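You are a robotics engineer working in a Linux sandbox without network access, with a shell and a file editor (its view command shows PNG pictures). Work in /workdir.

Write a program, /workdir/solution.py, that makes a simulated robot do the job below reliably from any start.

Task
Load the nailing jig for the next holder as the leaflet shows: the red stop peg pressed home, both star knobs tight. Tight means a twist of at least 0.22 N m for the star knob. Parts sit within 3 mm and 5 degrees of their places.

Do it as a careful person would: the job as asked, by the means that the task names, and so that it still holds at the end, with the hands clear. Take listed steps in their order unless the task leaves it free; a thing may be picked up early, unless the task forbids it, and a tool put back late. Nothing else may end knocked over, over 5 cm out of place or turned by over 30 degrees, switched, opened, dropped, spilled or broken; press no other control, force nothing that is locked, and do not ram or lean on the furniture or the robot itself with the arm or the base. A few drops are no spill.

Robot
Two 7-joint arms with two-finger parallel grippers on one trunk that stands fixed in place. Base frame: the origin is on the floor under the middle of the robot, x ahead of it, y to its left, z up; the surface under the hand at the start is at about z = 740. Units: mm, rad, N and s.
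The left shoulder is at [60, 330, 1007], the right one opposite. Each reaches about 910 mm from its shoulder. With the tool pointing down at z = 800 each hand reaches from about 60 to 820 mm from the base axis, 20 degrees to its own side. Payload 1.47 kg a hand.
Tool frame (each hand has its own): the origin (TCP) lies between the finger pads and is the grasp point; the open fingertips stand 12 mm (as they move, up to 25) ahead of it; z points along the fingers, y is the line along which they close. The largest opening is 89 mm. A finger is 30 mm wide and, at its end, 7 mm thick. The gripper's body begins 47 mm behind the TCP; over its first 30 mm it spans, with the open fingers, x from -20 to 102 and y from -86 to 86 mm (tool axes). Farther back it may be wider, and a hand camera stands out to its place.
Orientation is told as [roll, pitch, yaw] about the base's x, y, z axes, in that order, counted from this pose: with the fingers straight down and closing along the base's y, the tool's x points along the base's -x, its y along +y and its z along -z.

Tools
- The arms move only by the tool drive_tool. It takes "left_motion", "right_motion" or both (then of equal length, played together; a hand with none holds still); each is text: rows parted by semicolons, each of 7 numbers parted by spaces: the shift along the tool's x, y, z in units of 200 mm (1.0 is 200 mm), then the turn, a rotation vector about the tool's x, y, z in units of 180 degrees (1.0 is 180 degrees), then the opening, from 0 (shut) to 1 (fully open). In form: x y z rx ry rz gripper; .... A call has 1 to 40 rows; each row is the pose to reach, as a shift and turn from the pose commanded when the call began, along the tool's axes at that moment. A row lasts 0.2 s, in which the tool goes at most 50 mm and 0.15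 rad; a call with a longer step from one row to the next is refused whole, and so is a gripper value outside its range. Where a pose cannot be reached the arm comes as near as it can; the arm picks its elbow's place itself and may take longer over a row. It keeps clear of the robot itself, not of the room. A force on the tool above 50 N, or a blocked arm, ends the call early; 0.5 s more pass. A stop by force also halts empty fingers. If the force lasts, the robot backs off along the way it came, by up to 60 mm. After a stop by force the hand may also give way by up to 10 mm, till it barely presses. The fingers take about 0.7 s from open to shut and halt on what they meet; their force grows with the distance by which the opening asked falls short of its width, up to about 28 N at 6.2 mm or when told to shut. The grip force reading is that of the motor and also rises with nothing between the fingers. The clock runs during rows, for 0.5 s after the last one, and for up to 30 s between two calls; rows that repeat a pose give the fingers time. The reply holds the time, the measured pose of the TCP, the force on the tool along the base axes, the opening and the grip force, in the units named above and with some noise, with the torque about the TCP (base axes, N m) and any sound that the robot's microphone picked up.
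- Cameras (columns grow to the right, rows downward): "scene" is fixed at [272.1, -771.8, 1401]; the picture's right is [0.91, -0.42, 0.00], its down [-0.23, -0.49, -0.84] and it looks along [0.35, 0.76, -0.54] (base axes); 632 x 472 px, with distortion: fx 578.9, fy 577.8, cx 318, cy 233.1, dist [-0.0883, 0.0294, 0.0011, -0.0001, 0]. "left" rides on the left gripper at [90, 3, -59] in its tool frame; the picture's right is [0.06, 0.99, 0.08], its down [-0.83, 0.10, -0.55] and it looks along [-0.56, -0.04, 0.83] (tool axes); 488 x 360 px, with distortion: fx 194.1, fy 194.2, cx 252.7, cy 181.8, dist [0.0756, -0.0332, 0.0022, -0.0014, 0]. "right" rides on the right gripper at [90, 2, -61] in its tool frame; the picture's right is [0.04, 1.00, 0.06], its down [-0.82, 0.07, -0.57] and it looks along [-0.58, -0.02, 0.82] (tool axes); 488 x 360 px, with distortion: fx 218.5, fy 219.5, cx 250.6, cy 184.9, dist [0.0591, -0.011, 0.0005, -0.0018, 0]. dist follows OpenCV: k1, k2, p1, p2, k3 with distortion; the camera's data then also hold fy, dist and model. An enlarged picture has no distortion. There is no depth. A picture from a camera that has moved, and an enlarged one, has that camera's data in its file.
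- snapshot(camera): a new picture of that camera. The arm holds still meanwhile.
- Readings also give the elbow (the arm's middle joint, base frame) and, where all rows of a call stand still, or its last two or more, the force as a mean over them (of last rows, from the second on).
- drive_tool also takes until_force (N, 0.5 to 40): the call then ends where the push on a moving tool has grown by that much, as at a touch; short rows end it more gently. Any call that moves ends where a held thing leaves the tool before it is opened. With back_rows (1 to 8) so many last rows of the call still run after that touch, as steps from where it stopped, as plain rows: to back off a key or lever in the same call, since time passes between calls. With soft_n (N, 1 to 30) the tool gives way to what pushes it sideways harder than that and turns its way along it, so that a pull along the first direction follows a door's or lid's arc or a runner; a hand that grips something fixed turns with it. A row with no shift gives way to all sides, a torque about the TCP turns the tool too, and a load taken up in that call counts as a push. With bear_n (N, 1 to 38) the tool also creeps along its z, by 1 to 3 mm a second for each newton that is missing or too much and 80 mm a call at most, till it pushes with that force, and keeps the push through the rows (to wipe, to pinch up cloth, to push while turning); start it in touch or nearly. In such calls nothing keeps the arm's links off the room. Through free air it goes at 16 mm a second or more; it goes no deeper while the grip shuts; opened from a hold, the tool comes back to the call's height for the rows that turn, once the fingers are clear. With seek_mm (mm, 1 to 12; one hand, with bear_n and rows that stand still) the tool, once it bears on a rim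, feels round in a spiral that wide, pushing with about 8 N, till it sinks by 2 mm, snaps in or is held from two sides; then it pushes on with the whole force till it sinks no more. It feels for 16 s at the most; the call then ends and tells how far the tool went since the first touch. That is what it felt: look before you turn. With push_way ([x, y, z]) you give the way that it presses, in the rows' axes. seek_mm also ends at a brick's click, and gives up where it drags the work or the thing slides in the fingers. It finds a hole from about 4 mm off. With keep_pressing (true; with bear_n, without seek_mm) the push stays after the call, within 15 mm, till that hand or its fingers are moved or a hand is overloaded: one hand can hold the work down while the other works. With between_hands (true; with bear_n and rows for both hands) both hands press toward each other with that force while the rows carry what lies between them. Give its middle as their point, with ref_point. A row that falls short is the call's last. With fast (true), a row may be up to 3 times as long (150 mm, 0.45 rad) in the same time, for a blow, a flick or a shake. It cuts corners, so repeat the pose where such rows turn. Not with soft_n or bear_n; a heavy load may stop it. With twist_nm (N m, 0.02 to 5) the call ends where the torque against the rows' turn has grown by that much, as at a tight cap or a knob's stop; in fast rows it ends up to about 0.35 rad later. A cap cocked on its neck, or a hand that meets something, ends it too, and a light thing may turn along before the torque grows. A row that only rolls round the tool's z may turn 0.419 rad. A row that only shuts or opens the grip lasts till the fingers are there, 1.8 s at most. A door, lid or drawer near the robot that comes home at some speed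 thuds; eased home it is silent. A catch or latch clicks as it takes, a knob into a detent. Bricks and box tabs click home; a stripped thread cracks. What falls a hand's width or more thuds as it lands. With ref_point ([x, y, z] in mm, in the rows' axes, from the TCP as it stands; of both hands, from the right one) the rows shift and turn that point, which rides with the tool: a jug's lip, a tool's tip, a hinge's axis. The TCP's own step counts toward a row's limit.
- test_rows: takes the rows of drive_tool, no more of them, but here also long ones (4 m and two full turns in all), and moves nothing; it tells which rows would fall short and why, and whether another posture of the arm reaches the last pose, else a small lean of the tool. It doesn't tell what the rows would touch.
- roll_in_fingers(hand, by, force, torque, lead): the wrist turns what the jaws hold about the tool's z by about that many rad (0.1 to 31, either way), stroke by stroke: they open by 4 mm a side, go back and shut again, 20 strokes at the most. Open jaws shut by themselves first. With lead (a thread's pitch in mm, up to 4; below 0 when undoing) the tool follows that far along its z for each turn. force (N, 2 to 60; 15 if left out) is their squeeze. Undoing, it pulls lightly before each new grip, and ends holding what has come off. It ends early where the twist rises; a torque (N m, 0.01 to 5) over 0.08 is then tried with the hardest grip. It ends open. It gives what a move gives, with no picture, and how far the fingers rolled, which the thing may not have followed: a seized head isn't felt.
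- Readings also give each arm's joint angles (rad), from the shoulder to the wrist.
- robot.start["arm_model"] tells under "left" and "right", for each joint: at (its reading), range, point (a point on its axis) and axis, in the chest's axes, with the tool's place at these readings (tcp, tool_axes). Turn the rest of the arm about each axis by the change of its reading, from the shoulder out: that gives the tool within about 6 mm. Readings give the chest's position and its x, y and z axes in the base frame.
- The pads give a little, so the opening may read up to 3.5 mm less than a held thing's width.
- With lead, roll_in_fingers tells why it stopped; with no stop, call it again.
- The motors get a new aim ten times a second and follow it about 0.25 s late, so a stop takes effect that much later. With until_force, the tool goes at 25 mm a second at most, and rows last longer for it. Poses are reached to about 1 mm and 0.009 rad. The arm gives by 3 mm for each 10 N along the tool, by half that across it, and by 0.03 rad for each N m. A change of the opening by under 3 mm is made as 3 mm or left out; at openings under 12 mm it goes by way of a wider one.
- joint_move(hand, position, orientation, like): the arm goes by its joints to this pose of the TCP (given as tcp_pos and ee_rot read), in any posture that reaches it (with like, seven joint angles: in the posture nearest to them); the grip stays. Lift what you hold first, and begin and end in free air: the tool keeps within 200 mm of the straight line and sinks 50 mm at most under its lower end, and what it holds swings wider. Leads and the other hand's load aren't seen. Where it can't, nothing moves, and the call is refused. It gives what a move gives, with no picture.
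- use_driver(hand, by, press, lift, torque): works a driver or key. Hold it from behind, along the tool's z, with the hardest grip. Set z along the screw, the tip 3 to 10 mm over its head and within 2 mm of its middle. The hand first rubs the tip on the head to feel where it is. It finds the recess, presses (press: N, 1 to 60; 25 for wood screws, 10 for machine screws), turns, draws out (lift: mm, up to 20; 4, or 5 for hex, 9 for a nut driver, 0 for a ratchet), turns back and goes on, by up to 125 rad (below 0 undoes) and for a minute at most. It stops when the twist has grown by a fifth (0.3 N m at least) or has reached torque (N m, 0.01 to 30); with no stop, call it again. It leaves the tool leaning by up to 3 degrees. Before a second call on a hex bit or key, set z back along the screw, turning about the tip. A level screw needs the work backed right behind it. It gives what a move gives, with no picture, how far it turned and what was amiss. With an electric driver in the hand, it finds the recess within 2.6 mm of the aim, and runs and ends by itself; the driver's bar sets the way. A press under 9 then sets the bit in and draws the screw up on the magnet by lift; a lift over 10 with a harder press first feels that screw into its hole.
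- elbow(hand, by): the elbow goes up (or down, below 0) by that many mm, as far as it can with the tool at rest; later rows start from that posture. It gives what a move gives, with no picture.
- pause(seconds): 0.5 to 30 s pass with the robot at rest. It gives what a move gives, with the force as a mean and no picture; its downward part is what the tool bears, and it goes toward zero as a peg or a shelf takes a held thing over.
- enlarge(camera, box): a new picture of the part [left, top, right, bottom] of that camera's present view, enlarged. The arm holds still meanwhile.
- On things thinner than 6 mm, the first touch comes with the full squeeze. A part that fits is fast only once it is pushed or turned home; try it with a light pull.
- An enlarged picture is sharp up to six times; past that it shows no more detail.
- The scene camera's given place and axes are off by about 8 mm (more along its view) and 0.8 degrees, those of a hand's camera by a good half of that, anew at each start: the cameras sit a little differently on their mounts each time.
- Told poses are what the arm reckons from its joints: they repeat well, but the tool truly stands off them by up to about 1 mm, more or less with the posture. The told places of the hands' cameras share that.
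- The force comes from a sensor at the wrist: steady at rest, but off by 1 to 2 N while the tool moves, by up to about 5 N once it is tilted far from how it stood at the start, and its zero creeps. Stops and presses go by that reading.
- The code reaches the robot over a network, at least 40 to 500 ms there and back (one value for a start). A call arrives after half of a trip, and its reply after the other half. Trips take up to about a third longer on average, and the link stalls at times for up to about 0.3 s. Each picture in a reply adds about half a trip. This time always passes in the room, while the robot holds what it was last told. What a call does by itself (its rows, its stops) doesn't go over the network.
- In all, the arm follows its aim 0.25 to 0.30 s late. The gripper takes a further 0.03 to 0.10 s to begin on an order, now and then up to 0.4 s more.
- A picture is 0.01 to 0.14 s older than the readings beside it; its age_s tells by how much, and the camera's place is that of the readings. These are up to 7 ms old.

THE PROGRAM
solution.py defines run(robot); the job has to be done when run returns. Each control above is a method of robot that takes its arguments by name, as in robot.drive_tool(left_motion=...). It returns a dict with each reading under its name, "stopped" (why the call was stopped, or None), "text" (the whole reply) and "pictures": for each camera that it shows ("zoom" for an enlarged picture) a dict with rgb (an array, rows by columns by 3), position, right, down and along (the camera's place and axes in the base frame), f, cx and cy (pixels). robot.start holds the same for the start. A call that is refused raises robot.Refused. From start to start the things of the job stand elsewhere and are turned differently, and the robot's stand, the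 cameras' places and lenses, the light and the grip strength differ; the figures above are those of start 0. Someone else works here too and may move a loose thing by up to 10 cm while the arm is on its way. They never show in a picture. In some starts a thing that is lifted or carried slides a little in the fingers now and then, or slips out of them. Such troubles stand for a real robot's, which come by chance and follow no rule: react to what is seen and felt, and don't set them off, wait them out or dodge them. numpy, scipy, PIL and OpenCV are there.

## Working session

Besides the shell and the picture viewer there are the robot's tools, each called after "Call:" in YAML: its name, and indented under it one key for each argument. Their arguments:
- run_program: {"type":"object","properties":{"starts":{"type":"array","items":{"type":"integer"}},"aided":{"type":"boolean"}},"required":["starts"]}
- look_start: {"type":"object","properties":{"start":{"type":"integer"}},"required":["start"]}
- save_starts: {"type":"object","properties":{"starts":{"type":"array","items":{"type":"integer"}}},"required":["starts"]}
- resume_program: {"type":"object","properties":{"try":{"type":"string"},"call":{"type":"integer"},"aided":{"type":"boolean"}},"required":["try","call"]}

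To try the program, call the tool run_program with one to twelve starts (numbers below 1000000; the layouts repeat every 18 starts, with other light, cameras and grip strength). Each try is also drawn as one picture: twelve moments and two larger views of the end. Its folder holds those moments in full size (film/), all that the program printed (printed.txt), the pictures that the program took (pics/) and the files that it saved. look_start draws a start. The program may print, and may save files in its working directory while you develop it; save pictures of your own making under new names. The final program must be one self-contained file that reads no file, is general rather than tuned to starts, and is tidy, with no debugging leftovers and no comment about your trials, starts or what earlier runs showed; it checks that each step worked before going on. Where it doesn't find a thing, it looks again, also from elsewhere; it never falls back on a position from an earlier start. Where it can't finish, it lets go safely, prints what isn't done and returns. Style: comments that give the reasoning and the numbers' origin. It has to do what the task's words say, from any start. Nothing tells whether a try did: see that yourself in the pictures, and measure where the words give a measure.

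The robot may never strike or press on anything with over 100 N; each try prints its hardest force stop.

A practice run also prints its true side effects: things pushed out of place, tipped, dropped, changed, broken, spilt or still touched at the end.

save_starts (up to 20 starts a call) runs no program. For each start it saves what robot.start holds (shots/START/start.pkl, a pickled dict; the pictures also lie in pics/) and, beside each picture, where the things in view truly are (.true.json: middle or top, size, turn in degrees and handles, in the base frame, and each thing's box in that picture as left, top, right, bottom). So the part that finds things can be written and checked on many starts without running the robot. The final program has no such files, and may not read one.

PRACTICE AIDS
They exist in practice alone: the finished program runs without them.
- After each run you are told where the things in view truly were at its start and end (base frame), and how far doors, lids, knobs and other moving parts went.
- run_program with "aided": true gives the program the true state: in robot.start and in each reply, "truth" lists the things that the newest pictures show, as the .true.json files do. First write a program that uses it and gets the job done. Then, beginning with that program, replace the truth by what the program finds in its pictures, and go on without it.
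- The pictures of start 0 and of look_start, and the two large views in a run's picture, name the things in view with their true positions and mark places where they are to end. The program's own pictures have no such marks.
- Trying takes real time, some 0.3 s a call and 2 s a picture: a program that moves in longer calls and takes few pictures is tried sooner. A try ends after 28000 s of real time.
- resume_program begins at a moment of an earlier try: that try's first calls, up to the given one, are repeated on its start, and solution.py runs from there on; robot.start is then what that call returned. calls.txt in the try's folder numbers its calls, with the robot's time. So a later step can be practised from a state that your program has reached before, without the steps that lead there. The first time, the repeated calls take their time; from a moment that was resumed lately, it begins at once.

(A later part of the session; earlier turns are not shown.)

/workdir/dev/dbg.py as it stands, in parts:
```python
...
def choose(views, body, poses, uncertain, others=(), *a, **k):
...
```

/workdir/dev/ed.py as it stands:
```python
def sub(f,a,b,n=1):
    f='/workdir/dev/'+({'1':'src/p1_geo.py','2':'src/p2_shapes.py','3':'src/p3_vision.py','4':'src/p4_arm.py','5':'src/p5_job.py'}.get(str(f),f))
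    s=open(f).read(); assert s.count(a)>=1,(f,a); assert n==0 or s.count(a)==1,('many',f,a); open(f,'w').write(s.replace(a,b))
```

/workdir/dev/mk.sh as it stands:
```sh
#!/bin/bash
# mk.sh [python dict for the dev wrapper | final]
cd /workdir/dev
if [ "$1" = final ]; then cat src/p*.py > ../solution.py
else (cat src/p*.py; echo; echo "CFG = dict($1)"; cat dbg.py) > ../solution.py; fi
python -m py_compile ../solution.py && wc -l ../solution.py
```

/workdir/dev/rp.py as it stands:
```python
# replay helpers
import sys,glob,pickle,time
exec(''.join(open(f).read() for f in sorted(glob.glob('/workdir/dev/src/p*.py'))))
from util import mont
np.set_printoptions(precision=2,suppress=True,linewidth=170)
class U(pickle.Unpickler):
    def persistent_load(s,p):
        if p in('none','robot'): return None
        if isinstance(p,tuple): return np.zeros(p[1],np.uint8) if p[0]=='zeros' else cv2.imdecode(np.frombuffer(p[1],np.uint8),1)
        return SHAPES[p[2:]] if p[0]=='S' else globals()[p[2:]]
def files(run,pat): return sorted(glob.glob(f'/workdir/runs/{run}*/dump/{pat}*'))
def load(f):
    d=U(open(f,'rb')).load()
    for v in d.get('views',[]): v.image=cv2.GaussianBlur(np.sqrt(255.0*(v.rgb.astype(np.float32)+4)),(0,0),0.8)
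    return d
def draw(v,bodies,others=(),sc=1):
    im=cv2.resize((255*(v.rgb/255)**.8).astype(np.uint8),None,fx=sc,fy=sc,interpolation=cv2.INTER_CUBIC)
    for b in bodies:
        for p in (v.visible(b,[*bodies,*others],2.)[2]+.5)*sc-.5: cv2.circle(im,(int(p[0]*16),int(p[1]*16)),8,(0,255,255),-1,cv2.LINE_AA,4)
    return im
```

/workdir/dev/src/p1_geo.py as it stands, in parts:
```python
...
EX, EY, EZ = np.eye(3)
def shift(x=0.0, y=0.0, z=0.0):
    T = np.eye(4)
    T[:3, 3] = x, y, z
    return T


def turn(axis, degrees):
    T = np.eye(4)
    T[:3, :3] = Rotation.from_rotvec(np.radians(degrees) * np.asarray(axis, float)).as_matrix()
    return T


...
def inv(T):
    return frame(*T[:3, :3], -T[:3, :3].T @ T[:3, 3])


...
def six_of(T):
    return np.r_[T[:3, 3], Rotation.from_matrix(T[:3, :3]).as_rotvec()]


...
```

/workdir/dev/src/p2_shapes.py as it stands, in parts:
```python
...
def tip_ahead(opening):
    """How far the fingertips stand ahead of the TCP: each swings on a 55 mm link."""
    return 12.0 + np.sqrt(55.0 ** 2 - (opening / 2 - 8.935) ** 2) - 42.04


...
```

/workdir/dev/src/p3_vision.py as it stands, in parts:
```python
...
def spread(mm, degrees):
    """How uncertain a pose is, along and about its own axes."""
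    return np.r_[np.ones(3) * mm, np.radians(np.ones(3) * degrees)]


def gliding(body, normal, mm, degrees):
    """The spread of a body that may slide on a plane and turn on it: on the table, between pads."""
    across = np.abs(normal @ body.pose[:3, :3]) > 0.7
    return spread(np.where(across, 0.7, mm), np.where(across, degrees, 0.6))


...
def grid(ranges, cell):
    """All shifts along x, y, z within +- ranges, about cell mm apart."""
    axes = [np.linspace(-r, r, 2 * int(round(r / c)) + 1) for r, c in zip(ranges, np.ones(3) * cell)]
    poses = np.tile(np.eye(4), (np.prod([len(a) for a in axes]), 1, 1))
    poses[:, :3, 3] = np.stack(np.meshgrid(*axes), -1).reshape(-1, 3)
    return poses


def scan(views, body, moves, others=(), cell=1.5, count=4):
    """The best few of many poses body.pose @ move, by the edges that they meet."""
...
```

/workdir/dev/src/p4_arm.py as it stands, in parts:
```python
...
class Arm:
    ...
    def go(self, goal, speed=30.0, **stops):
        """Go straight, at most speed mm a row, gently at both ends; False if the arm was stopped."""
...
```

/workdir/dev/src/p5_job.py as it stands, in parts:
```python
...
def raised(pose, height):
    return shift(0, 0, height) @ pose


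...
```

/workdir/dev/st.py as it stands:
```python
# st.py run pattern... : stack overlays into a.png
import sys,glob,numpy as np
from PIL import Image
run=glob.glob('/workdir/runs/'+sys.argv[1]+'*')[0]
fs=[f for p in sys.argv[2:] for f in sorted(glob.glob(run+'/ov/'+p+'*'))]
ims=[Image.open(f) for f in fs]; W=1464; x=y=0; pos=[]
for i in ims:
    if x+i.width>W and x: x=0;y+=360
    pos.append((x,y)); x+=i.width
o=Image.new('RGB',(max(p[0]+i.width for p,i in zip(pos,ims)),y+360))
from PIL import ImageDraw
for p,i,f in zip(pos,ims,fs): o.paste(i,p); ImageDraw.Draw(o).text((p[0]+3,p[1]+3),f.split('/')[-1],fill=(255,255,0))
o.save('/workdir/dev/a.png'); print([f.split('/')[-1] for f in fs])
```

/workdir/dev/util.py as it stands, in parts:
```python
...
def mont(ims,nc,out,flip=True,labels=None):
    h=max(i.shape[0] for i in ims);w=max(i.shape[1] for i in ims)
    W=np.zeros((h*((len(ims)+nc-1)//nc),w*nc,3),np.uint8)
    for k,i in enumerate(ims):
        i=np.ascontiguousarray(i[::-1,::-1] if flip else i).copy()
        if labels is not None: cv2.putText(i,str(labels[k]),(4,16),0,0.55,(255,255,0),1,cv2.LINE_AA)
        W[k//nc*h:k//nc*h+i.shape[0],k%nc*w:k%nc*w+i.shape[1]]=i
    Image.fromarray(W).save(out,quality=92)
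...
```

View /workdir/dev/a.png

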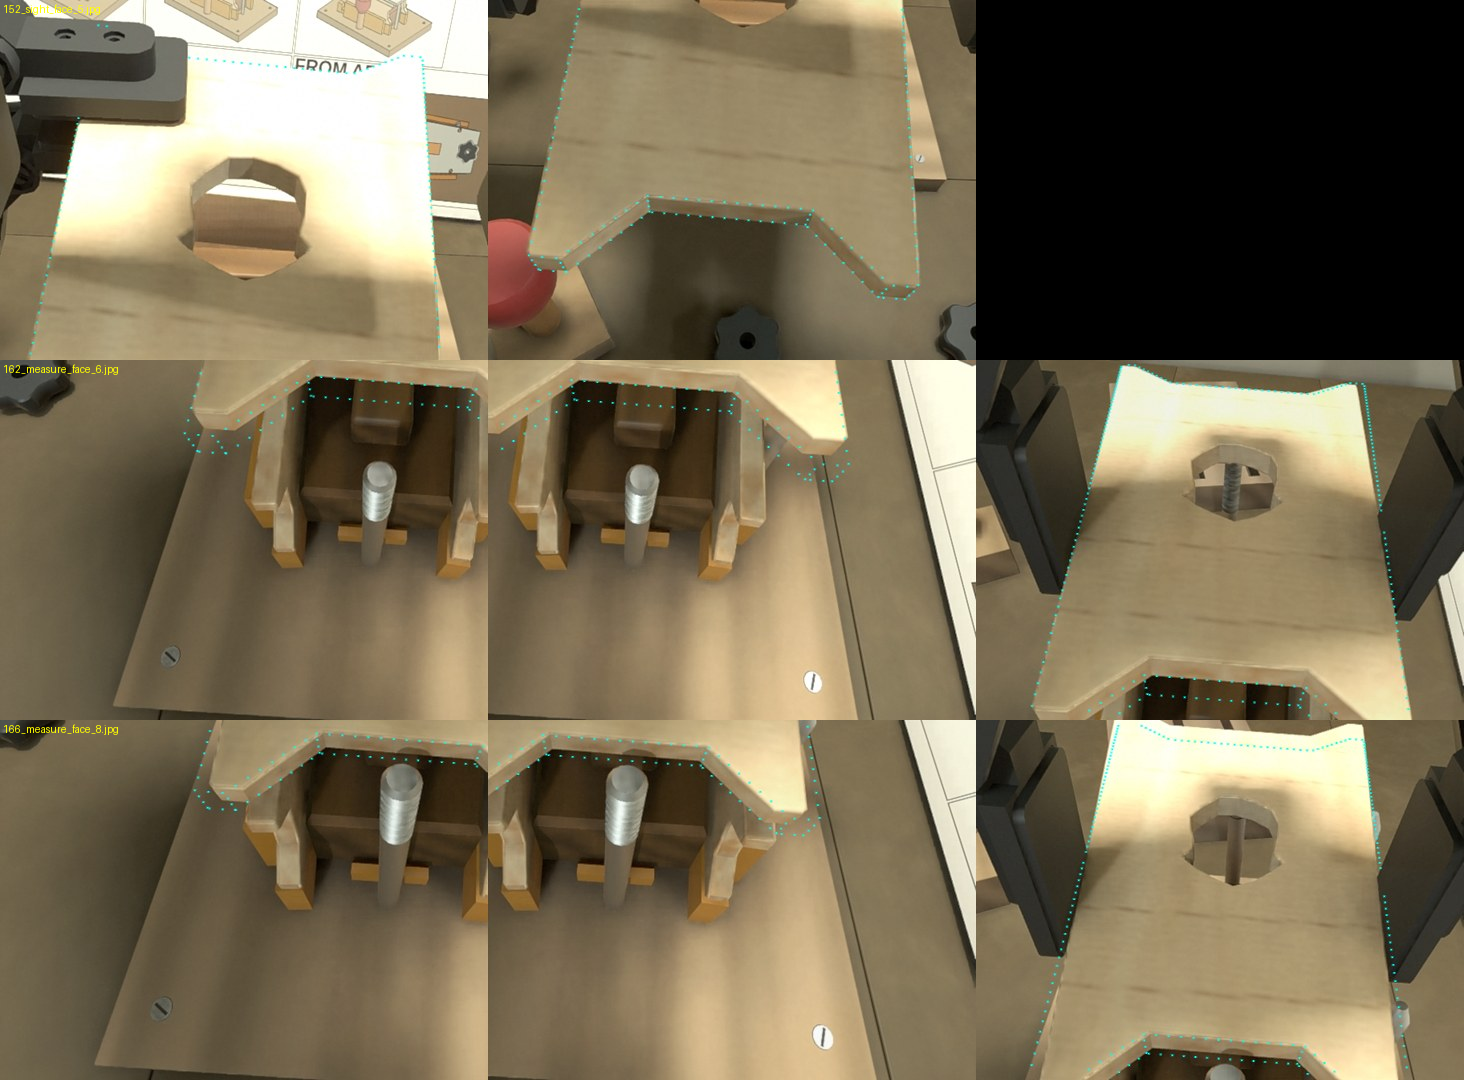

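```bash
cd /workdir/dev; cat > t.py <<'E'
from rp import *
ims=[]
for f in files('012','1[56]*face'):
    d=load(f); b=d['body']; V=d['views']; o=d['others']
    mv=np.array([g@turn(EY,p) for p in (-6,-3,0,3,6) for g in grid((12,2,6),1.2)])
    t=time.time(); ps=scan(V,b,mv,o); s=choose(V,b,ps,spread(2,2),o,(3,2,1.2,.8))
    T=b.pose if b.arm else inv(V[0].tools[V[0].arm])@b.pose
    print(f[-25:],'%.2f'%s,T[:3,3],np.degrees(six_of(T@turn(EX,180)@turn(EZ,0))[3:]),time.time()-t)
    ims+=[draw(v,[b],o) for v in V]+[ims[0]*0]*(3-len(V)) if ims else [draw(v,[b],o) for v in V]+[V[0].rgb*0]
mont(ims,3,'a.png')
E
python t.py
```

```text
0/dump/152_sight_face.pkl 0.66 [-23.24  -0.81  32.5 ] [-0.46 -0.45  0.74] 0.21622061729431152
dump/162_measure_face.pkl 0.78 [-27.76  -0.03   9.34] [ 0.14  0.92 -0.18] 0.27808547019958496
dump/166_measure_face.pkl 0.68 [-27.73  -0.08   8.63] [ 0.2  -4.24 -0.29] 0.2521669864654541
```

```bash
cd /workdir/dev; python - <<'E'
from ed import sub
sub(5,'''        score = choose(views, load, [load.pose], gliding(load, EY, 2, 2), fixtures, (3, 2, 1.2, 0.8))
''','''        pads = shift(0, 0, tip_ahead(arm.opening) - 7)
        slides = np.concatenate([grid((10, 0, 9), 1.5) @ pads @ turn(EY, pitch) @ inv(pads) for pitch in range(-12, 13, 2)])
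        poses = [load.pose] + scan(views, load, inv(load.pose) @ slides @ load.pose, fixtures, count=3)
        score = choose(views, load, poses, gliding(load, EY, 2, 2), fixtures, (3, 2, 1.2, 0.8))
''')
E
./mk.sh "resume='/workdir/runs/010_start0/ck4_125.pkl'"
```

```text
1274 ../solution.py
```

Call:
resume_program:
  try: "010_start0"
  call: 125

```text
start 0: the program ran to its end; ended at 333 s after 73 calls; force stops 0; side effects: none; picture: runs/013_start0/film.png
truly, at the start (base frame, mm): side slat middle [616.0, 279.0, 772.0], turned -78.0 degrees; side slat middle [572.0, 270.0, 772.0], turned -78.0 degrees; tapered core middle [560.0, -251.0, 769.0], turned -83.0 degrees; face slat middle [661.0, 287.0, 790.0], turned -78.0 degrees; nail guide middle [689.0, -293.0, 754.0], turned -99.0 degrees; stop peg middle [476.0, 114.0, 797.0], turned 86.0 degrees; star knob middle [465.0, 6.0, 748.0], turned -91.0 degrees; star knob middle [467.0, -121.0, 748.0], turned -114.0 degrees; peg block middle [476.0, 114.0, 751.0], turned -60.0 degrees
truly, at the end (base frame, mm): side slat middle [615.0, -4.0, 799.0], turned -87.0 degrees; side slat middle [691.0, -5.0, 799.0], turned -96.0 degrees; tapered core middle [652.0, -4.0, 787.0], turned -92.0 degrees; face slat middle [653.0, -6.0, 836.0], turned -92.0 degrees; nail guide middle [689.0, -293.0, 754.0], turned -99.0 degrees; stop peg middle [474.0, 116.0, 798.0], turned 86.0 degrees; star knob middle [465.0, 6.0, 748.0], turned -91.0 degrees; star knob middle [467.0, -121.0, 748.0], turned -114.0 degrees; peg block middle [478.0, 110.0, 751.0], turned -60.0 degrees; slat stand middle [616.0, 278.0, 752.0], turned -78.0 degrees; leaflet middle [900.0, -39.0, 880.0], turned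 -96.0 degrees
060.6] yaw -60.0 F [0.1 0.4 0.2] M [-0.06  0.02  0.01] op 88.8 gf 0.0  
   #180 t308 l swing<travel<survey<find [ 500.   199.7 1059.6] yaw -0.1 F [0.  0.  0.2] M [-0.01  0.    0.  ] op 30.0 gf 0.0  
  see #182 sight peg 0.70 at [475.5 113.2 759.3] yaw 1.1 moved [ 0.62 -0.23 -0.38] [0.01 0.2  1.05] ov/182_sight_peg_12.jpg
   #183 t312 l drive<open_to<pick<load_peg [ 499.9  200.3 1060.1] yaw 0.0 F [ 0.2 -0.1  0.4] M [0.   0.02 0.  ] op 64.0 gf 0.1  
   #184 t314 l swing<travel<pick<load_peg [473.5 112.4 892.9] yaw 28.4 F [ 0.1 -0.1  0.3] M [ 0.    0.02 -0.01] op 64.0 gf 0.1  
  see #186 sight peg 0.60 at [476.1 114.3 759.8] yaw -61.4 moved [-0.69  1.06  0.49] [-0.35  0.15  0.06] ov/186_sight_peg_13.jpg
   #187 t316 l drive<go<pick<load_peg [475.3 113.7 878.7] yaw 28.8 F [ 0.4 -0.3  0.3] M [0.04 0.06 0.  ] op 64.0 gf 0.1 {'until_force': 5} 
  see #189 sight peg 0.62 at [475.8 114.1 760.3] yaw -61.4 moved [ 0.08 -0.36  0.48] [-0.12 -0.03  0.04] ov/189_sight_peg_14.jpg
   #190 t319 l drive<go<settle<pick [474.6 112.4 880.1] yaw 28.3 F [ 0.3 -0.3  0.3] M [ 0.04  0.05 -0.01] op 64.0 gf 0.1  
   #191 t320 l drive<go<settle<pick [475.2 113.5 879.1] yaw 28.8 F [ 0.3 -0.5  0.4] M [ 0.07  0.05 -0.01] op 64.0 gf 0.1  
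   #192 t321 l drive<go<settle<pick [473.9 114.  879. ] yaw 28.8 F [ 0.  -0.4  0.2] M [ 0.06  0.01 -0.02] op 64.0 gf 0.1  
   #193 t322 l drive<go<settle<pick [475.2 112.5 880.2] yaw 28.3 F [ 0.1 -0.5  0.2] M [ 0.07  0.01 -0.01] op 64.0 gf 0.1  
   #194 t326 l drive<feel<pick<load_peg [474.2 113.4 844.4] yaw 28.8 F [ 0.4 -0.6  0.2] M [ 0.08  0.05 -0.01] op 64.0 gf 0.1 {'until_force': 5} 
   #195 t328 l drive<open_to<grasp<pick [474.2 113.4 844.6] yaw 28.8 F [ 0.4 -0.6  0.3] M [0.09 0.07 0.  ] op 38.9 gf 27.9  
   #196 t332 l drive<go<load_peg<run [476.  111.8 873.4] yaw 28.7 F [ 0.  -0.3  0.2] M [ 0.05  0.   -0.01] op 0.0 gf 21.8  stopped in row 14 (left hand): the held thing left the tool; the commanded pose is now the measured one
  see #198 measure peg 0.09 at [498.6 123.6 782.1] yaw -61.5 moved [-0.16 23.57 -6.91] [11.94 -0.01  0.02] ov/198_measure_peg_15.jpg
Traceback (most recent call last):
  File "solution.py", line 1269, in run
    try: step()
         ~~~~^^
  File "solution.py", line 1122, in load_peg
    self.measure(arm, False)
    ~~~~~~~~~~~~^^^^^^^^^^^^
  File "solution.py", line 1000, in measure
    raise Trouble("the part is not in the fingers as it was")
<run_path>.Trouble: the part is not in the fingers as it was
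== end call 198 cpu 4
```

```bash
cd /workdir/dev; sed -n '/#150/,/#179/p' ../runs/013_start0/printed.txt | cut -c1-190; python st.py 013 189 198 '17*check_face'
```

```text
  see #150 measure face 0.70 at [512.8  18.1 960.3] yaw 176.4 moved [-1.52  0.52 -0.51] [-0.17  0.11 -1.33] ov/150_measure_face_4.jpg
   #151 t254 r drive<open_to<load_face<run [ 419.9 -259.7 1060.3] yaw -60.0 F [-0.3  0.1  0.1] M [-0.02 -0.04  0.  ] op 88.8 gf 0.1  
   #152 t257 r swing<load_face<run<<module> [ 490.8   18.5 1039. ] yaw -3.6 F [0.  0.3 0.2] M [-0.05  0.    0.  ] op 88.8 gf 0.0  
   #153 t259 r drive<go<load_face<run [489.5  20.6 988.5] yaw -3.6 F [0.1 0.4 0. ] M [-0.07  0.01  0.  ] op 88.8 gf 0.0  
  see #155 sight face 0.54 at [516.4  16.2 957.9] yaw 178.7 moved [-3.65  1.69 -2.4 ] [-0.71  0.08  2.27] ov/155_sight_face_5.jpg
sight 0.54056424
   #156 t262 r drive<go<settle<load_face [494.2  17.  986.7] yaw -1.2 F [-0.2  0.4  0.5] M [-0.06 -0.02  0.  ] op 88.8 gf 0.0  
   #157 t263 r drive<go<settle<load_face [494.3  16.5 986.6] yaw -1.3 F [0.1 0.1 0.1] M [-0.02  0.02  0.  ] op 88.8 gf 0.0  
   #158 t264 r drive<go<settle<load_face [493.3  16.6 986.7] yaw -1.3 F [-0.1  0.4  0. ] M [-0.06 -0.01  0.  ] op 88.8 gf 0.1  
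   #159 t265 r drive<go<settle<load_face [494.3  16.1 986.7] yaw -1.3 F [ 0.1  0.1 -0.1] M [-0.03  0.01  0.01] op 88.8 gf 0.1  
   #160 t269 r drive<feel<load_face<run [493.6  16.7 965.6] yaw -1.3 F [-0.1  0.2  0.1] M [-0.03 -0.01  0.01] op 88.8 gf 0.0 {'until_force': 4} 
   #161 t271 r drive<open_to<grasp<load_face [493.7  17.1 966.4] yaw -1.3 F [-0.2 -0.4  0.4] M [0.01 0.   0.  ] op 82.9 gf 27.9  
   #162 t273 l drive<open_to<load_face<run [560.2  60.6 959.8] yaw 179.9 F [0.3 1.2 2.1] M [ 0.3   0.   -0.04] op 30.0 gf 0.1  
   #163 t275 l drive<go<load_face<run [559.8 150.4 960.4] yaw 179.9 F [0.6 1.2 2.5] M [ 0.35  0.   -0.08] op 30.0 gf 0.1  
   #164 t278 l swing<travel<park<load_face [ 420.2  260.5 1060.3] yaw 59.7 F [0.5 0.  0.2] M [-0.01  0.08  0.  ] op 30.0 gf 0.1  
   #165 t284 r swing<travel<lower<load_face [651.6 -26.8 888.3] yaw 88.4 F [ 0.   0.  -0.1] M [-0.01  0.    0.01] op 82.9 gf 27.6  
  see #168 measure face 0.73 at [652.3  -5.8 879.4] yaw -91.5 moved [ 1.7  -0.38 -0.47] [0.05 0.31 0.1 ] ov/168_measure_face_6.jpg
  fit #168 measure face 0.72 at [652.3  -5.8 879.4] yaw -91.48 s 1.0044 moved [ 0.02 -0.02  0.03] [ 0.   -0.04 -0.02]
  fit #168 measure jig 0.77 at [652.4  -4.7 756.6] yaw -91.47 s 1.0044 moved [ 0.37  0.01 -0.08] [0.03 0.05 0.06]
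   #169 t288 r drive<go<lower<load_face [651.8 -25.8 862.7] yaw 88.5 F [0.2 0.2 0.1] M [-0.05  0.03  0.01] op 82.9 gf 27.7 {'until_force': 5} 
  see #172 measure face 0.71 at [652.4  -4.8 853.5] yaw -91.3 moved [-0.12  0.02 -0.1 ] [0.16 0.1  0.05] ov/172_measure_face_8.jpg
  fit #172 measure face 0.71 at [652.4  -4.8 853.5] yaw -91.30 s 1.0044 moved [-0.04 -0.01 -0.02] [0.05 0.03 0.02]
  fit #172 measure jig 0.81 at [652.5  -4.5 756.4] yaw -91.53 s 1.0044 moved [-0.14  0.01 -0.14] [ 0.03  0.   -0.06]
   #173 t295 r drive<feel<lower<load_face [652.3 -25.5 843.7] yaw 88.5 F [0.2 0.1 0.5] M [-0.06  0.05  0.  ] op 82.9 gf 27.3 {'until_force': 5} stopped in row 16 (right hand): TOUCH
left 0.5930858770531131
   #174 t296 r drive<open_to<release<load_face [652.4 -25.4 843.7] yaw 88.5 F [0.2 0.3 0.3] M [-0.05  0.03  0.01] op 88.8 gf 0.0  
   #175 t299 r drive<go<release<load_face [652.  -25.4 884.1] yaw 88.5 F [ 0.2  0.3 -0.3] M [-0.05  0.03  0.01] op 88.8 gf 0.1  
  see #178 check face 0.66 at [652.9  -5.4 834.6] yaw -91.5 moved [0.93 0.   0.  ] [ 0.21  0.21 -0.12] ov/178_check_face_10.jpg
  fit #178 check face 0.65 at [652.9  -5.4 834.6] yaw -91.51 s 1.0044 moved [0.03 0.02 0.02] [ 0.07  0.02 -0.04]
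  fit #178 check jig 0.83 at [652.1  -4.7 756.4] yaw -91.49 s 1.0044 moved [ 0.13 -0.31 -0.07] [-0.04  0.03  0.04]
face slat support 0.66 off [0.72 0.55 0.75] [ 0.23  0.41 -0.02]
== step 5 call 178 cpu 3
   #179 t306 r swing<travel<park<load_peg [ 419.9 -259.6 1060.6] yaw -60.0 F [0.1 0.4 0.2] M [-0.06  0.02  0.01] op 88.8 gf 0.0  
['189_sight_peg_14.jpg', '198_measure_peg_15.jpg', '178_check_face_10.jpg']
```

View /workdir/dev/a.png

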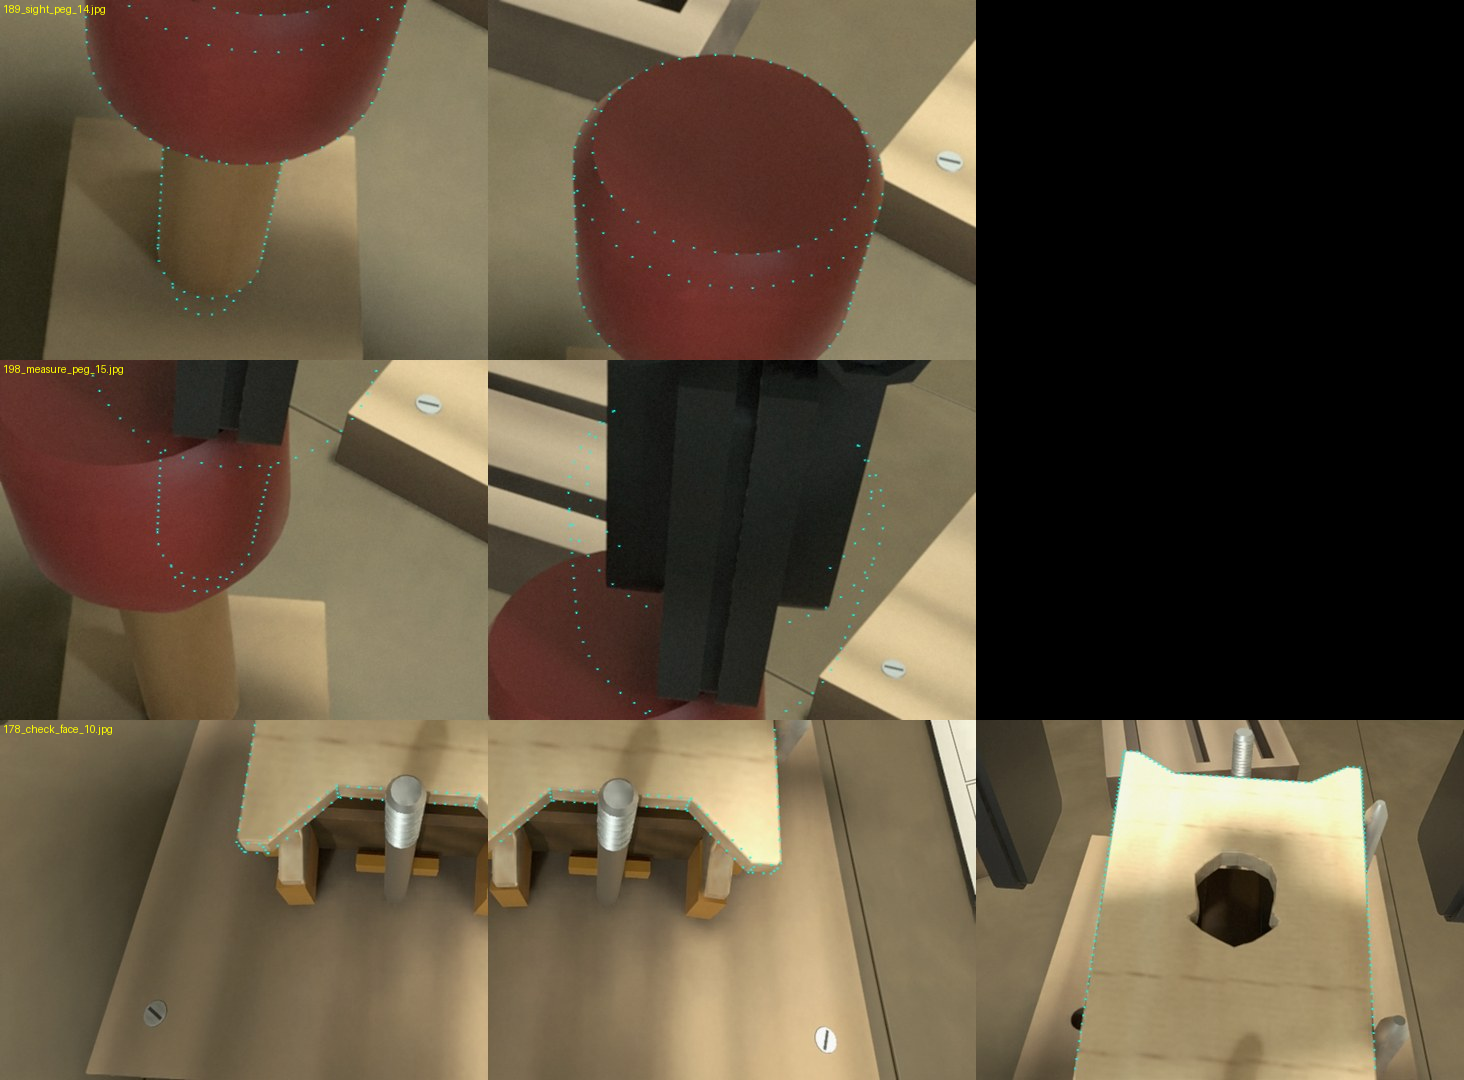

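```bash
cd /workdir/dev; ls ../runs/013_start0/*.pkl; head -3 ../runs/013_start0/calls.txt; python - <<'E'
from ed import sub
sub(5,'''        arm.go(raised(arm.tool, 25), 3)
''','''        for _ in range(8):
            arm.go(raised(arm.tool, 4), 3)
''')
E
./mk.sh "resume='/workdir/runs/013_start0/ck5_178.pkl'"
```

```text
../runs/013_start0/ck4_125.pkl
../runs/013_start0/ck5_178.pkl
../runs/013_start0/ck6_198.pkl
1 0.3 s snapshot
2 0.8 s snapshot
3 3.6 s joint_move
1275 ../solution.py
```

Call:
resume_program:
  try: "013_start0"
  call: 178

```text
start 0: the program ran to its end; ended at 764 s after 136 calls; force stops 0; side effects: none; picture: runs/014_start0/film.png
truly, at the start (base frame, mm): side slat middle [616.0, 279.0, 772.0], turned -78.0 degrees; side slat middle [572.0, 270.0, 772.0], turned -78.0 degrees; tapered core middle [560.0, -251.0, 769.0], turned -83.0 degrees; face slat middle [661.0, 287.0, 790.0], turned -78.0 degrees; nail guide middle [689.0, -293.0, 754.0], turned -99.0 degrees; stop peg middle [476.0, 114.0, 797.0], turned 86.0 degrees; star knob middle [465.0, 6.0, 748.0], turned -91.0 degrees; star knob middle [467.0, -121.0, 748.0], turned -114.0 degrees; peg block middle [476.0, 114.0, 751.0], turned -60.0 degrees
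truly, at the end (base frame, mm): side slat middle [615.0, -3.0, 799.0], turned -87.0 degrees; side slat middle [691.0, -5.0, 799.0], turned -96.0 degrees; tapered core middle [653.0, -4.0, 787.0], turned -92.0 degrees; face slat middle [577.0, -160.0, 756.0], turned 148.0 degrees; nail guide middle [651.0, -4.0, 847.0], turned -92.0 degrees; stop peg middle [590.0, -4.0, 794.0], turned 55.0 degrees; star knob middle [654.0, 68.0, 855.0], turned -43.0 degrees; star knob middle [650.0, -78.0, 855.0], turned -43.0 degrees; peg block middle [476.0, 114.0, 751.0], turned -60.0 degrees; slat stand middle [616.0, 278.0, 752.0], turned -78.0 degrees
.  ]
  fit #299 measure jig 0.78 at [651.4  -4.9 756. ] yaw -91.50 s 1.0044 moved [ 0.26 -0.41 -1.04] [-0.06  0.04 -0.01]
   #300 t627 r drive<go<lower<load_knob [649.8 -78.4 886. ] yaw -91.6 F [ 0.3  0.2 -0.2] M [-0.05  0.05  0.01] op 35.6 gf 28.1 {'until_force': 4} 
  see #303 measure knob 0.55 at [649.5 -78.3 858.2] yaw -91.7 moved [-0.02 -0.03  0.04] [-0.04  0.02  0.02] ov/303_measure_knob_34.jpg
  fit #303 measure knob 0.55 at [649.5 -78.3 858.2] yaw -91.67 s 1.0044 moved [-0.   -0.01  0.  ] [-0.02  0.    0.01]
  fit #303 measure jig 0.80 at [651.5  -4.9 756. ] yaw -91.53 s 1.0044 moved [0.   0.05 0.03] [-0.04  0.02 -0.03]
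   #304 t630 r drive<go<settle<lower [649.2 -78.  885.2] yaw -91.6 F [ 0.2 -0.1 -0.6] M [0.02 0.04 0.01] op 35.6 gf 27.2  
   #305 t631 r drive<go<settle<lower [650.  -78.  885.2] yaw -91.6 F [ 0.6  0.1 -0.3] M [-0.03  0.09  0.  ] op 35.6 gf 27.7  
   #306 t633 r drive<feel<lower<load_knob [650.  -78.  879.4] yaw -91.6 F [0.5 0.3 0. ] M [-0.07  0.03 -0.01] op 35.6 gf 28.0 {'until_force': 4} stopped in row 5 (right hand): TOUCH
left 8.223756286926687
   #307 t698 r load_knob<<lambda><run<<module> [650.3 -77.8 875.1] yaw 28.1 F [ 0.5  0.3 -0.3] M [-0.05  0.08 -0.01] op 53.7 gf 0.1 {'by': 25.0, 'torque': 0.32, 'lead': 1.25} fingers rolled: 19.897 | strokes: 7
left 3.9306053780762795
   #308 t755 r load_knob<<lambda><run<<module> [650.5 -77.6 872.3] yaw -149.5 F [ 0.4  0.1 -0.5] M [-0.03  0.05 -0.01] op 52.9 gf 0.0 {'by': 25.0, 'torque': 0.32, 'lead': 1.25} fingers rolled: 9.879 | strokes: 6 | stopped: the twist at the wrist rose to the torque asked for
left 1.1250171353023006
   #309 t757 r drive<open_to<release<load_knob [650.5 -77.6 872.3] yaw -149.5 F [ 0.5  0.3 -0.4] M [-0.05  0.07  0.  ] op 48.9 gf 0.1  
   #310 t759 r drive<go<release<load_knob [650.2 -77.4 912.5] yaw -149.5 F [ 0.3  0.2 -0.4] M [-0.04  0.06  0.  ] op 48.9 gf 0.0  
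  see #313 check knob 0.07 at [650.7 -77.6 844.1] yaw -149.5 moved [-0.23  0.43 -0.39] [-0.1  -0.42  0.06] ov/313_check_knob_36.jpg
  fit #313 check knob 0.07 at [650.8 -77.5 843.9] yaw -149.44 s 1.0044 moved [-0.15 -0.04 -0.15] [-0.01 -0.04  0.02]
  fit #313 check jig 0.76 at [651.5  -4.6 756.3] yaw -91.51 s 1.0044 moved [-0.31  0.04  0.32] [ 0.14 -0.04  0.01]
right knob support 0.07 off [0.07 1.16 0.21] [ -1.15  -0.35 -57.93]
== step 9 call 313 cpu 6
   #314 t764 r swing<travel<park<<lambda> [ 419.6 -260.4 1060.5] yaw -59.8 F [0.9 0.2 0. ] M [-0.04  0.14 -0.01] op 48.9 gf 0.0  
== end call 314 cpu 6
```

```bash
cd /workdir/dev; grep -v "settle\|  fit\|park" ../runs/014_start0/printed.txt | sed -n '9,200p' | sed 's/ov\/.*//; s/<run<<module>//; s/<lambda>//' | cut -c1-210 | head -88
```

```text
   #190 t324 l drive<feel<pick<load_peg [474.3 113.9 844.3] yaw 28.6 F [ 0.  -0.5  0.8] M [ 0.05 -0.01 -0.01] op 64.0 gf 0.0 {'until_force': 5} 
   #191 t326 l drive<open_to<grasp<pick [474.4 113.8 844.4] yaw 28.6 F [ 0.1 -0.3  0.8] M [ 0.03  0.01 -0.01] op 38.9 gf 27.7  
   #192 t328 l drive<go<load_peg<run [474.2 113.5 848.5] yaw 28.6 F [ 0.5 -0.8 -0.1] M [ 0.11  0.07 -0.02] op 38.9 gf 28.5  
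   #193 t329 l drive<go<load_peg<run [474.2 113.7 852.8] yaw 28.6 F [ 0.5 -0.1  0. ] M [ 0.    0.07 -0.01] op 38.9 gf 27.7  
   #194 t331 l drive<go<load_peg<run [474.8 113.4 856.5] yaw 28.6 F [ 0.2 -0.6 -0.4] M [ 0.07  0.02 -0.02] op 38.9 gf 27.3  
   #195 t332 l drive<go<load_peg<run [474.3 113.8 860.5] yaw 28.6 F [ 0.4 -0.6 -0.3] M [ 0.08  0.05 -0.02] op 38.9 gf 28.4  
   #196 t334 l drive<go<load_peg<run [474.3 113.7 864.2] yaw 28.6 F [ 0.3 -0.8  0. ] M [ 0.11  0.04 -0.01] op 38.9 gf 27.7  
   #197 t335 l drive<go<load_peg<run [474.2 113.7 868.5] yaw 28.6 F [-0.1 -0.2 -0.3] M [ 0.03 -0.02 -0.02] op 38.9 gf 28.0  
   #198 t337 l drive<go<load_peg<run [474.3 113.7 872.9] yaw 28.6 F [ 0.1 -0.3 -0.1] M [ 0.04 -0.01 -0.01] op 38.9 gf 27.7  
   #199 t338 l drive<go<load_peg<run [474.7 113.7 876.8] yaw 28.6 F [ 0.  -0.4 -0.2] M [ 0.06  0.   -0.02] op 38.9 gf 27.6  
  see #201 measure peg 0.73 at [476.5 114.5 793. ] yaw -61.6 moved [-0.13  0.32  0.49] [ 0.07 -0.4   0.01] 
   #202 t342 l drive<go<travel<lower [474.5 114.5 969.5] yaw 28.5 F [ 0.4 -0.1 -0.2] M [ 0.    0.05 -0.02] op 38.9 gf 27.9  
   #203 t344 l swing<travel<lower<load_peg [587.   -3.3 969.1] yaw -1.3 F [ 0.3 -0.3 -0.6] M [ 0.03  0.04 -0.01] op 38.9 gf 27.9  
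  see #206 measure peg 0.71 at [589.4  -3.2 885.2] yaw -91.5 moved [-0.01  0.08 -0.14] [-0.05  0.02 -0.01] 
   #207 t351 l drive<go<lower<load_peg [587.2  -3.  871.3] yaw -1.2 F [ 0.6 -0.8  0. ] M [ 0.1   0.1  -0.01] op 38.9 gf 27.8 {'until_force': 8} 
  see #210 measure peg 0.71 at [589.6  -3.1 787.4] yaw -91.4 moved [ 0.14 -0.04  0.06] [ 0.02 -0.09  0.04] 
   #214 t362 l drive<feel<lower<load_peg [588.6  -3.8 845.6] yaw -1.2 F [ 0.5 -0.6  0.2] M [0.06 0.04 0.  ] op 38.9 gf 28.0 {'until_force': 8} stopped in row 23 (left hand): TOUCH
left 4.968691705783044
   #215 t366 l drive<load_peg [593.5  -4.5 820.7] yaw -1.1 F [-9.7  6.9 34.9] M [ 0.23  0.03 -0.03] op 38.1 gf 26.6 {'bear_n': 36} heard: snap
left -19.839441729431996
   #216 t368 l drive<open_to<release<load_peg [593.5  -4.4 820.7] yaw -1.1 F [-0.2 -0.9  0.4] M [ 0.11 -0.04 -0.01] op 50.0 gf 0.1  
   #217 t370 l drive<go<release<load_peg [588.8  -3.4 834.2] yaw -1.1 F [ 0.4 -0.5  0.1] M [ 0.06  0.07 -0.01] op 49.1 gf 0.1  
  see #220 check peg 0.11 at [597.9  -4.6 737. ] yaw -91.2 moved [-0.17 -0.14 -0.01] [0.35 0.76 0.05] 
peg support 0.11 off [  1.15   7.67 -20.23] [1.9  0.47 0.33]
== step 6 call 220 cpu 2
   #223 t379 r swing<travel<survey<find [ 499.9 -200.4 1060.1] yaw 0.0 F [-0.1  0.3  0.4] M [-0.04 -0.01  0.01] op 88.3 gf 0.0  
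  see #225 sight guide 0.80 at [ 689.3 -293.1  737.5] yaw -98.8 moved [-0.49  0.71 -0.78] [-0.13  0.16  0.06] 
   #226 t382 r drive<open_to<pick<load_guide [ 499.9 -200.2 1060.3] yaw -0.2 F [0.2 0.4 0.2] M [-0.06  0.03  0.01] op 42.1 gf 0.1  
   #227 t385 r swing<travel<pick<load_guide [ 689.7 -293.4  897.4] yaw -98.6 F [0.  0.4 0.2] M [-0.07  0.    0.01] op 42.1 gf 0.2  
  see #229 sight guide 0.79 at [ 688.6 -293.4  738.1] yaw -98.8 moved [ 0.34 -0.74  0.68] [ 0.24 -0.27 -0.06] 
   #230 t391 r drive<go<pick<load_guide [ 688.4 -293.3  808.5] yaw -99.0 F [0.  0.1 0.1] M [-0.03  0.01  0.01] op 42.1 gf 0.1 {'until_force': 5} 
  see #232 sight guide 0.80 at [ 688.4 -293.2  738.7] yaw -98.8 moved [-0.14 -0.15  0.58] [-0.21  0.03 -0.  ] 
   #234 t397 r drive<feel<pick<load_guide [ 688.  -293.1  773.8] yaw -98.5 F [0.1 0.4 0. ] M [-0.05  0.02  0.01] op 42.1 gf 0.1 {'until_force': 5} 
   #235 t398 r drive<open_to<grasp<pick [ 687.8 -293.4  774. ] yaw -98.6 F [0.8 0.6 0.2] M [0.   0.   0.01] op 18.1 gf 28.0  
   #236 t401 r drive<go<travel<lower [ 688.1 -293.5  908.6] yaw -98.5 F [-0.2  0.2 -2.5] M [-0.03 -0.01  0.  ] op 18.1 gf 27.4  
   #237 t402 r swing<travel<lower<load_guide [653.2  -5.5 909. ] yaw -91.4 F [ 0.2  0.  -2.5] M [-0.02  0.03 -0.01] op 18.1 gf 28.2  
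  see #240 measure guide 0.79 at [652.9  -6.3 874. ] yaw -91.3 moved [ 1.27 -0.7   0.31] [ 0.03 -0.03  0.32] 
   #241 t406 r drive<go<lower<load_guide [652.4  -4.3 891.3] yaw -91.4 F [ 0.1  0.2 -2. ] M [-0.05  0.03  0.01] op 18.1 gf 27.9 {'until_force': 6} 
  see #244 measure guide 0.77 at [652.3  -5.3 856.3] yaw -91.3 moved [ 0.01 -0.   -0.02] [-0.04  0.    0.  ] 
   #245 t413 r drive<feel<lower<load_guide [651.6  -4.9 868.8] yaw -91.8 F [ 0.7 -0.7 -3.1] M [0.02 0.01 0.04] op 18.1 gf 28.3 {'until_force': 6} 
left -3.5627765646962644
   #246 t414 r drive<open_to<release<load_guide [651.4  -4.  869.7] yaw -91.6 F [ 0.2  0.3 -0.1] M [-0.06  0.03  0.  ] op 33.5 gf 0.0  
   #247 t416 r drive<go<release<load_guide [651.5  -4.7 909.7] yaw -91.6 F [-0.2  0.3 -0.2] M [-0.05 -0.02  0.  ] op 33.5 gf 0.0  
  see #250 check guide 0.79 at [651.   -4.4 831.5] yaw -91.4 moved [-1.21 -0.32 -2.35] [ 0.39 -0.2   0.23] 
guide support 0.79 off [-0.52 -0.99 -5.98] [0.16 0.02 0.08]
== step 7 call 250 cpu 4
   #252 t423 l swing<travel<survey<find [ 500.7  199.9 1059.9] yaw -0.2 F [ 0.2 -0.5  0.1] M [0.06 0.03 0.  ] op 49.1 gf 0.1  
  see #254 sight knob 0.58 at [ 467.4 -123.1  737.7] yaw 36.1 moved [ 0.81 -0.33  0.07] [-0.01  0.03  0.31] 
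  see #255 sight knob 0.69 at [474.8   0.4 737.9] yaw -0.6 moved [0.71 0.23 0.18] [-0.35 -0.06 -0.82] 
   #256 t427 l drive<open_to<pick<load_knob [ 500.4  200.3 1059.8] yaw 0.0 F [ 0.5 -0.2  0. ] M [0.01 0.08 0.  ] op 49.1 gf 0.1  
   #257 t431 l swing<travel<pick<load_knob [475.1   0.8 895.1] yaw 119.3 F [ 0.  -0.6  0. ] M [0.07 0.   0.  ] op 49.1 gf 0.0  
  see #258 sight knob 0.50 at [474.    2.8 738.1] yaw 119.3 moved [ 2.52 -0.5   0.21] [ 0.03 -0.16 -0.08] 
   #259 t436 l drive<go<pick<load_knob [473.9   3.4 801.4] yaw 119.2 F [ 0.1 -0.6  0.5] M [0.08 0.02 0.  ] op 49.1 gf 0.1 {'until_force': 5} 
  see #260 sight knob 0.53 at [474.2   3.2 738.4] yaw 119.4 moved [ 0.3  -0.31  0.31] [ 0.01 -0.13  0.06] 
   #261 t440 l drive<feel<pick<load_knob [474.3   3.  767.2] yaw 119.7 F [ 0.3 -0.4 -0.2] M [0.04 0.06 0.  ] op 49.1 gf 0.0 {'until_force': 5} 
   #262 t442 l drive<open_to<grasp<pick [474.3   3.  767.4] yaw 119.7 F [ 0.6 -0.5  0.2] M [0.06 0.09 0.  ] op 35.6 gf 28.2  
   #263 t444 l drive<go<travel<lower [474.5   2.7 901.2] yaw 119.7 F [ 0.4 -0.8 -0.2] M [0.1  0.07 0.  ] op 35.6 gf 28.2  
   #264 t446 l swing<travel<lower<load_knob [654.3  67.9 901.3] yaw 88.9 F [ 0.2 -0.5  0.2] M [0.05 0.05 0.  ] op 35.6 gf 28.0  
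  see #267 measure knob 0.55 at [654.3  67.2 873.2] yaw -91.5 moved [ 0.93 -0.1   0.95] [ 0.08 -0.6   0.01] 
   #268 t450 l drive<go<lower<load_knob [654.6  68.4 886. ] yaw 88.9 F [-0.3 -0.7 -0.1] M [ 0.09 -0.04 -0.01] op 35.6 gf 28.4 {'until_force': 4} 
  see #271 measure knob 0.57 at [654.4  67.7 858.1] yaw -91.4 moved [0.25 0.02 0.18] [ 0.03 -0.14  0.04] 
   #273 t456 l drive<feel<lower<load_knob [654.3  68.8 879.2] yaw 88.4 F [ 0.1 -1.2  0.4] M [ 0.13  0.06 -0.01] op 35.6 gf 28.6 {'until_force': 4} stopped in row 6 (left hand): TOUCH
left 7.310930421188573
   #274 t520 l load_knob< [654.4  67.6 875.5] yaw -11.6 F [ 0.6 -1.   0.3] M [0.12 0.08 0.02] op 53.7 gf 0.0 {'by': 25.0, 'torque': 0.32, 'lead': 1.25} fingers rolled: 17.453 | strokes: 7
left 3.6335105584644225
   #275 t587 l load_knob< [654.7  67.6 872.6] yaw 146.2 F [ 0.6 -1.   0.2] M [0.13 0.09 0.02] op 53.2 gf 0.1 {'by': 25.0, 'torque': 0.32, 'lead': 1.25} fingers rolled: 12.619 | strokes: 7 | stopped: the twist a
left 0.7045697672236884
   #276 t588 l drive<open_to<release<load_knob [654.7  67.6 872.6] yaw 146.2 F [ 0.6 -1.1  0.2] M [0.14 0.08 0.01] op 49.1 gf 0.0  
   #277 t591 l drive<go<release<load_knob [655.1  67.2 912.8] yaw 146.2 F [ 0.2 -0.5  0.1] M [0.05 0.03 0.01] op 49.1 gf 0.1  
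  see #280 check knob 0.09 at [655.3  67.7 844.6] yaw -34.2 moved [ 0.14  0.23 -0.15] [-0.26  0.23 -0.15] 
left knob support 0.09 off [0.56 1.52 0.46] [-0.1   1.11 57.25]
== step 8 call 280 cpu 5
   #282 t598 r swing<travel<survey<find [ 500.  -200.3 1060.4] yaw 0.1 F [0.3 0.1 0.1] M [-0.02  0.04  0.  ] op 33.5 gf 0.0  
  see #284 sight knob 0.75 at [ 466.6 -121.2  738.6] yaw 36.1 moved [1.3  0.48 0.06] [ 0.06 -0.09 -0.06] 
   #285 t601 r drive<open_to<pick<load_knob [ 499.9 -200.1 1060.1] yaw -0.0 F [ 0.3  0.3 -0.2] M [-0.05  0.04  0.  ] op 50.8 gf 0.0  
   #286 t604 r swing<travel<pick<load_knob [ 466.6 -121.   896.4] yaw -83.8 F [0.6 0.3 0. ] M [-0.04  0.09  0.01] op 50.8 gf 0.2  
  see #287 sight knob 0.68 at [ 466.5 -121.4  738.7] yaw -84.0 moved [ 0.24 -0.09  0.1 ] [-0.01 -0.06 -0.03] 
   #288 t610 r drive<go<pick<load_knob [ 466.6 -121.8  802.1] yaw -84.2 F [ 0.2  0.3 -0.1] M [-0.05  0.03  0.  ] op 50.8 gf 0.1 {'until_force': 5} 
  see #290 sight knob 0.64 at [ 466.6 -121.7  738.9] yaw -83.8 moved [0.32 0.07 0.23] [-0.09  0.04  0.16] 
   #293 t617 r drive<feel<pick<load_knob [ 466.7 -122.1  767.2] yaw -83.7 F [0.6 0.5 0.1] M [-0.08  0.08  0.  ] op 50.8 gf 0.0 {'until_force': 5} 
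   #294 t619 r drive<open_to<grasp<pick [ 466.6 -122.1  767.3] yaw -83.7 F [0.4 0.4 0.1] M [-0.07  0.07  0.  ] op 35.6 gf 27.9  
   #295 t621 r drive<go<travel<lower [ 466.7 -122.3  902.8] yaw -83.7 F [ 0.5  0.3 -0.5] M [-0.05  0.07  0.  ] op 35.6 gf 28.1  
   #296 t624 r swing<travel<lower<load_knob [650.1 -77.4 901.6] yaw -91.1 F [ 0.4  0.3 -0.1] M [-0.04  0.06  0.  ] op 35.6 gf 27.9  
  see #299 measure knob 0.57 at [650.2 -77.2 873.7] yaw -91.2 moved [ 0.06 -0.1   0.48] [-0.02  0.27  0.  ] 
   #300 t627 r drive<go<lower<load_knob [649.8 -78.4 886. ] yaw -91.6 F [ 0.3  0.2 -0.2] M [-0.05  0.05  0.01] op 35.6 gf 28.1 {'until_force': 4} 
  see #303 measure knob 0.55 at [649.5 -78.3 858.2] yaw -91.7 moved [-0.02 -0.03  0.04] [-0.04  0.02  0.02] 
   #306 t633 r drive<feel<lower<load_knob [650.  -78.  879.4] yaw -91.6 F [0.5 0.3 0. ] M [-0.07  0.03 -0.01] op 35.6 gf 28.0 {'until_force': 4} stopped in row 5 (right hand): TOUCH
left 8.223756286926687
```

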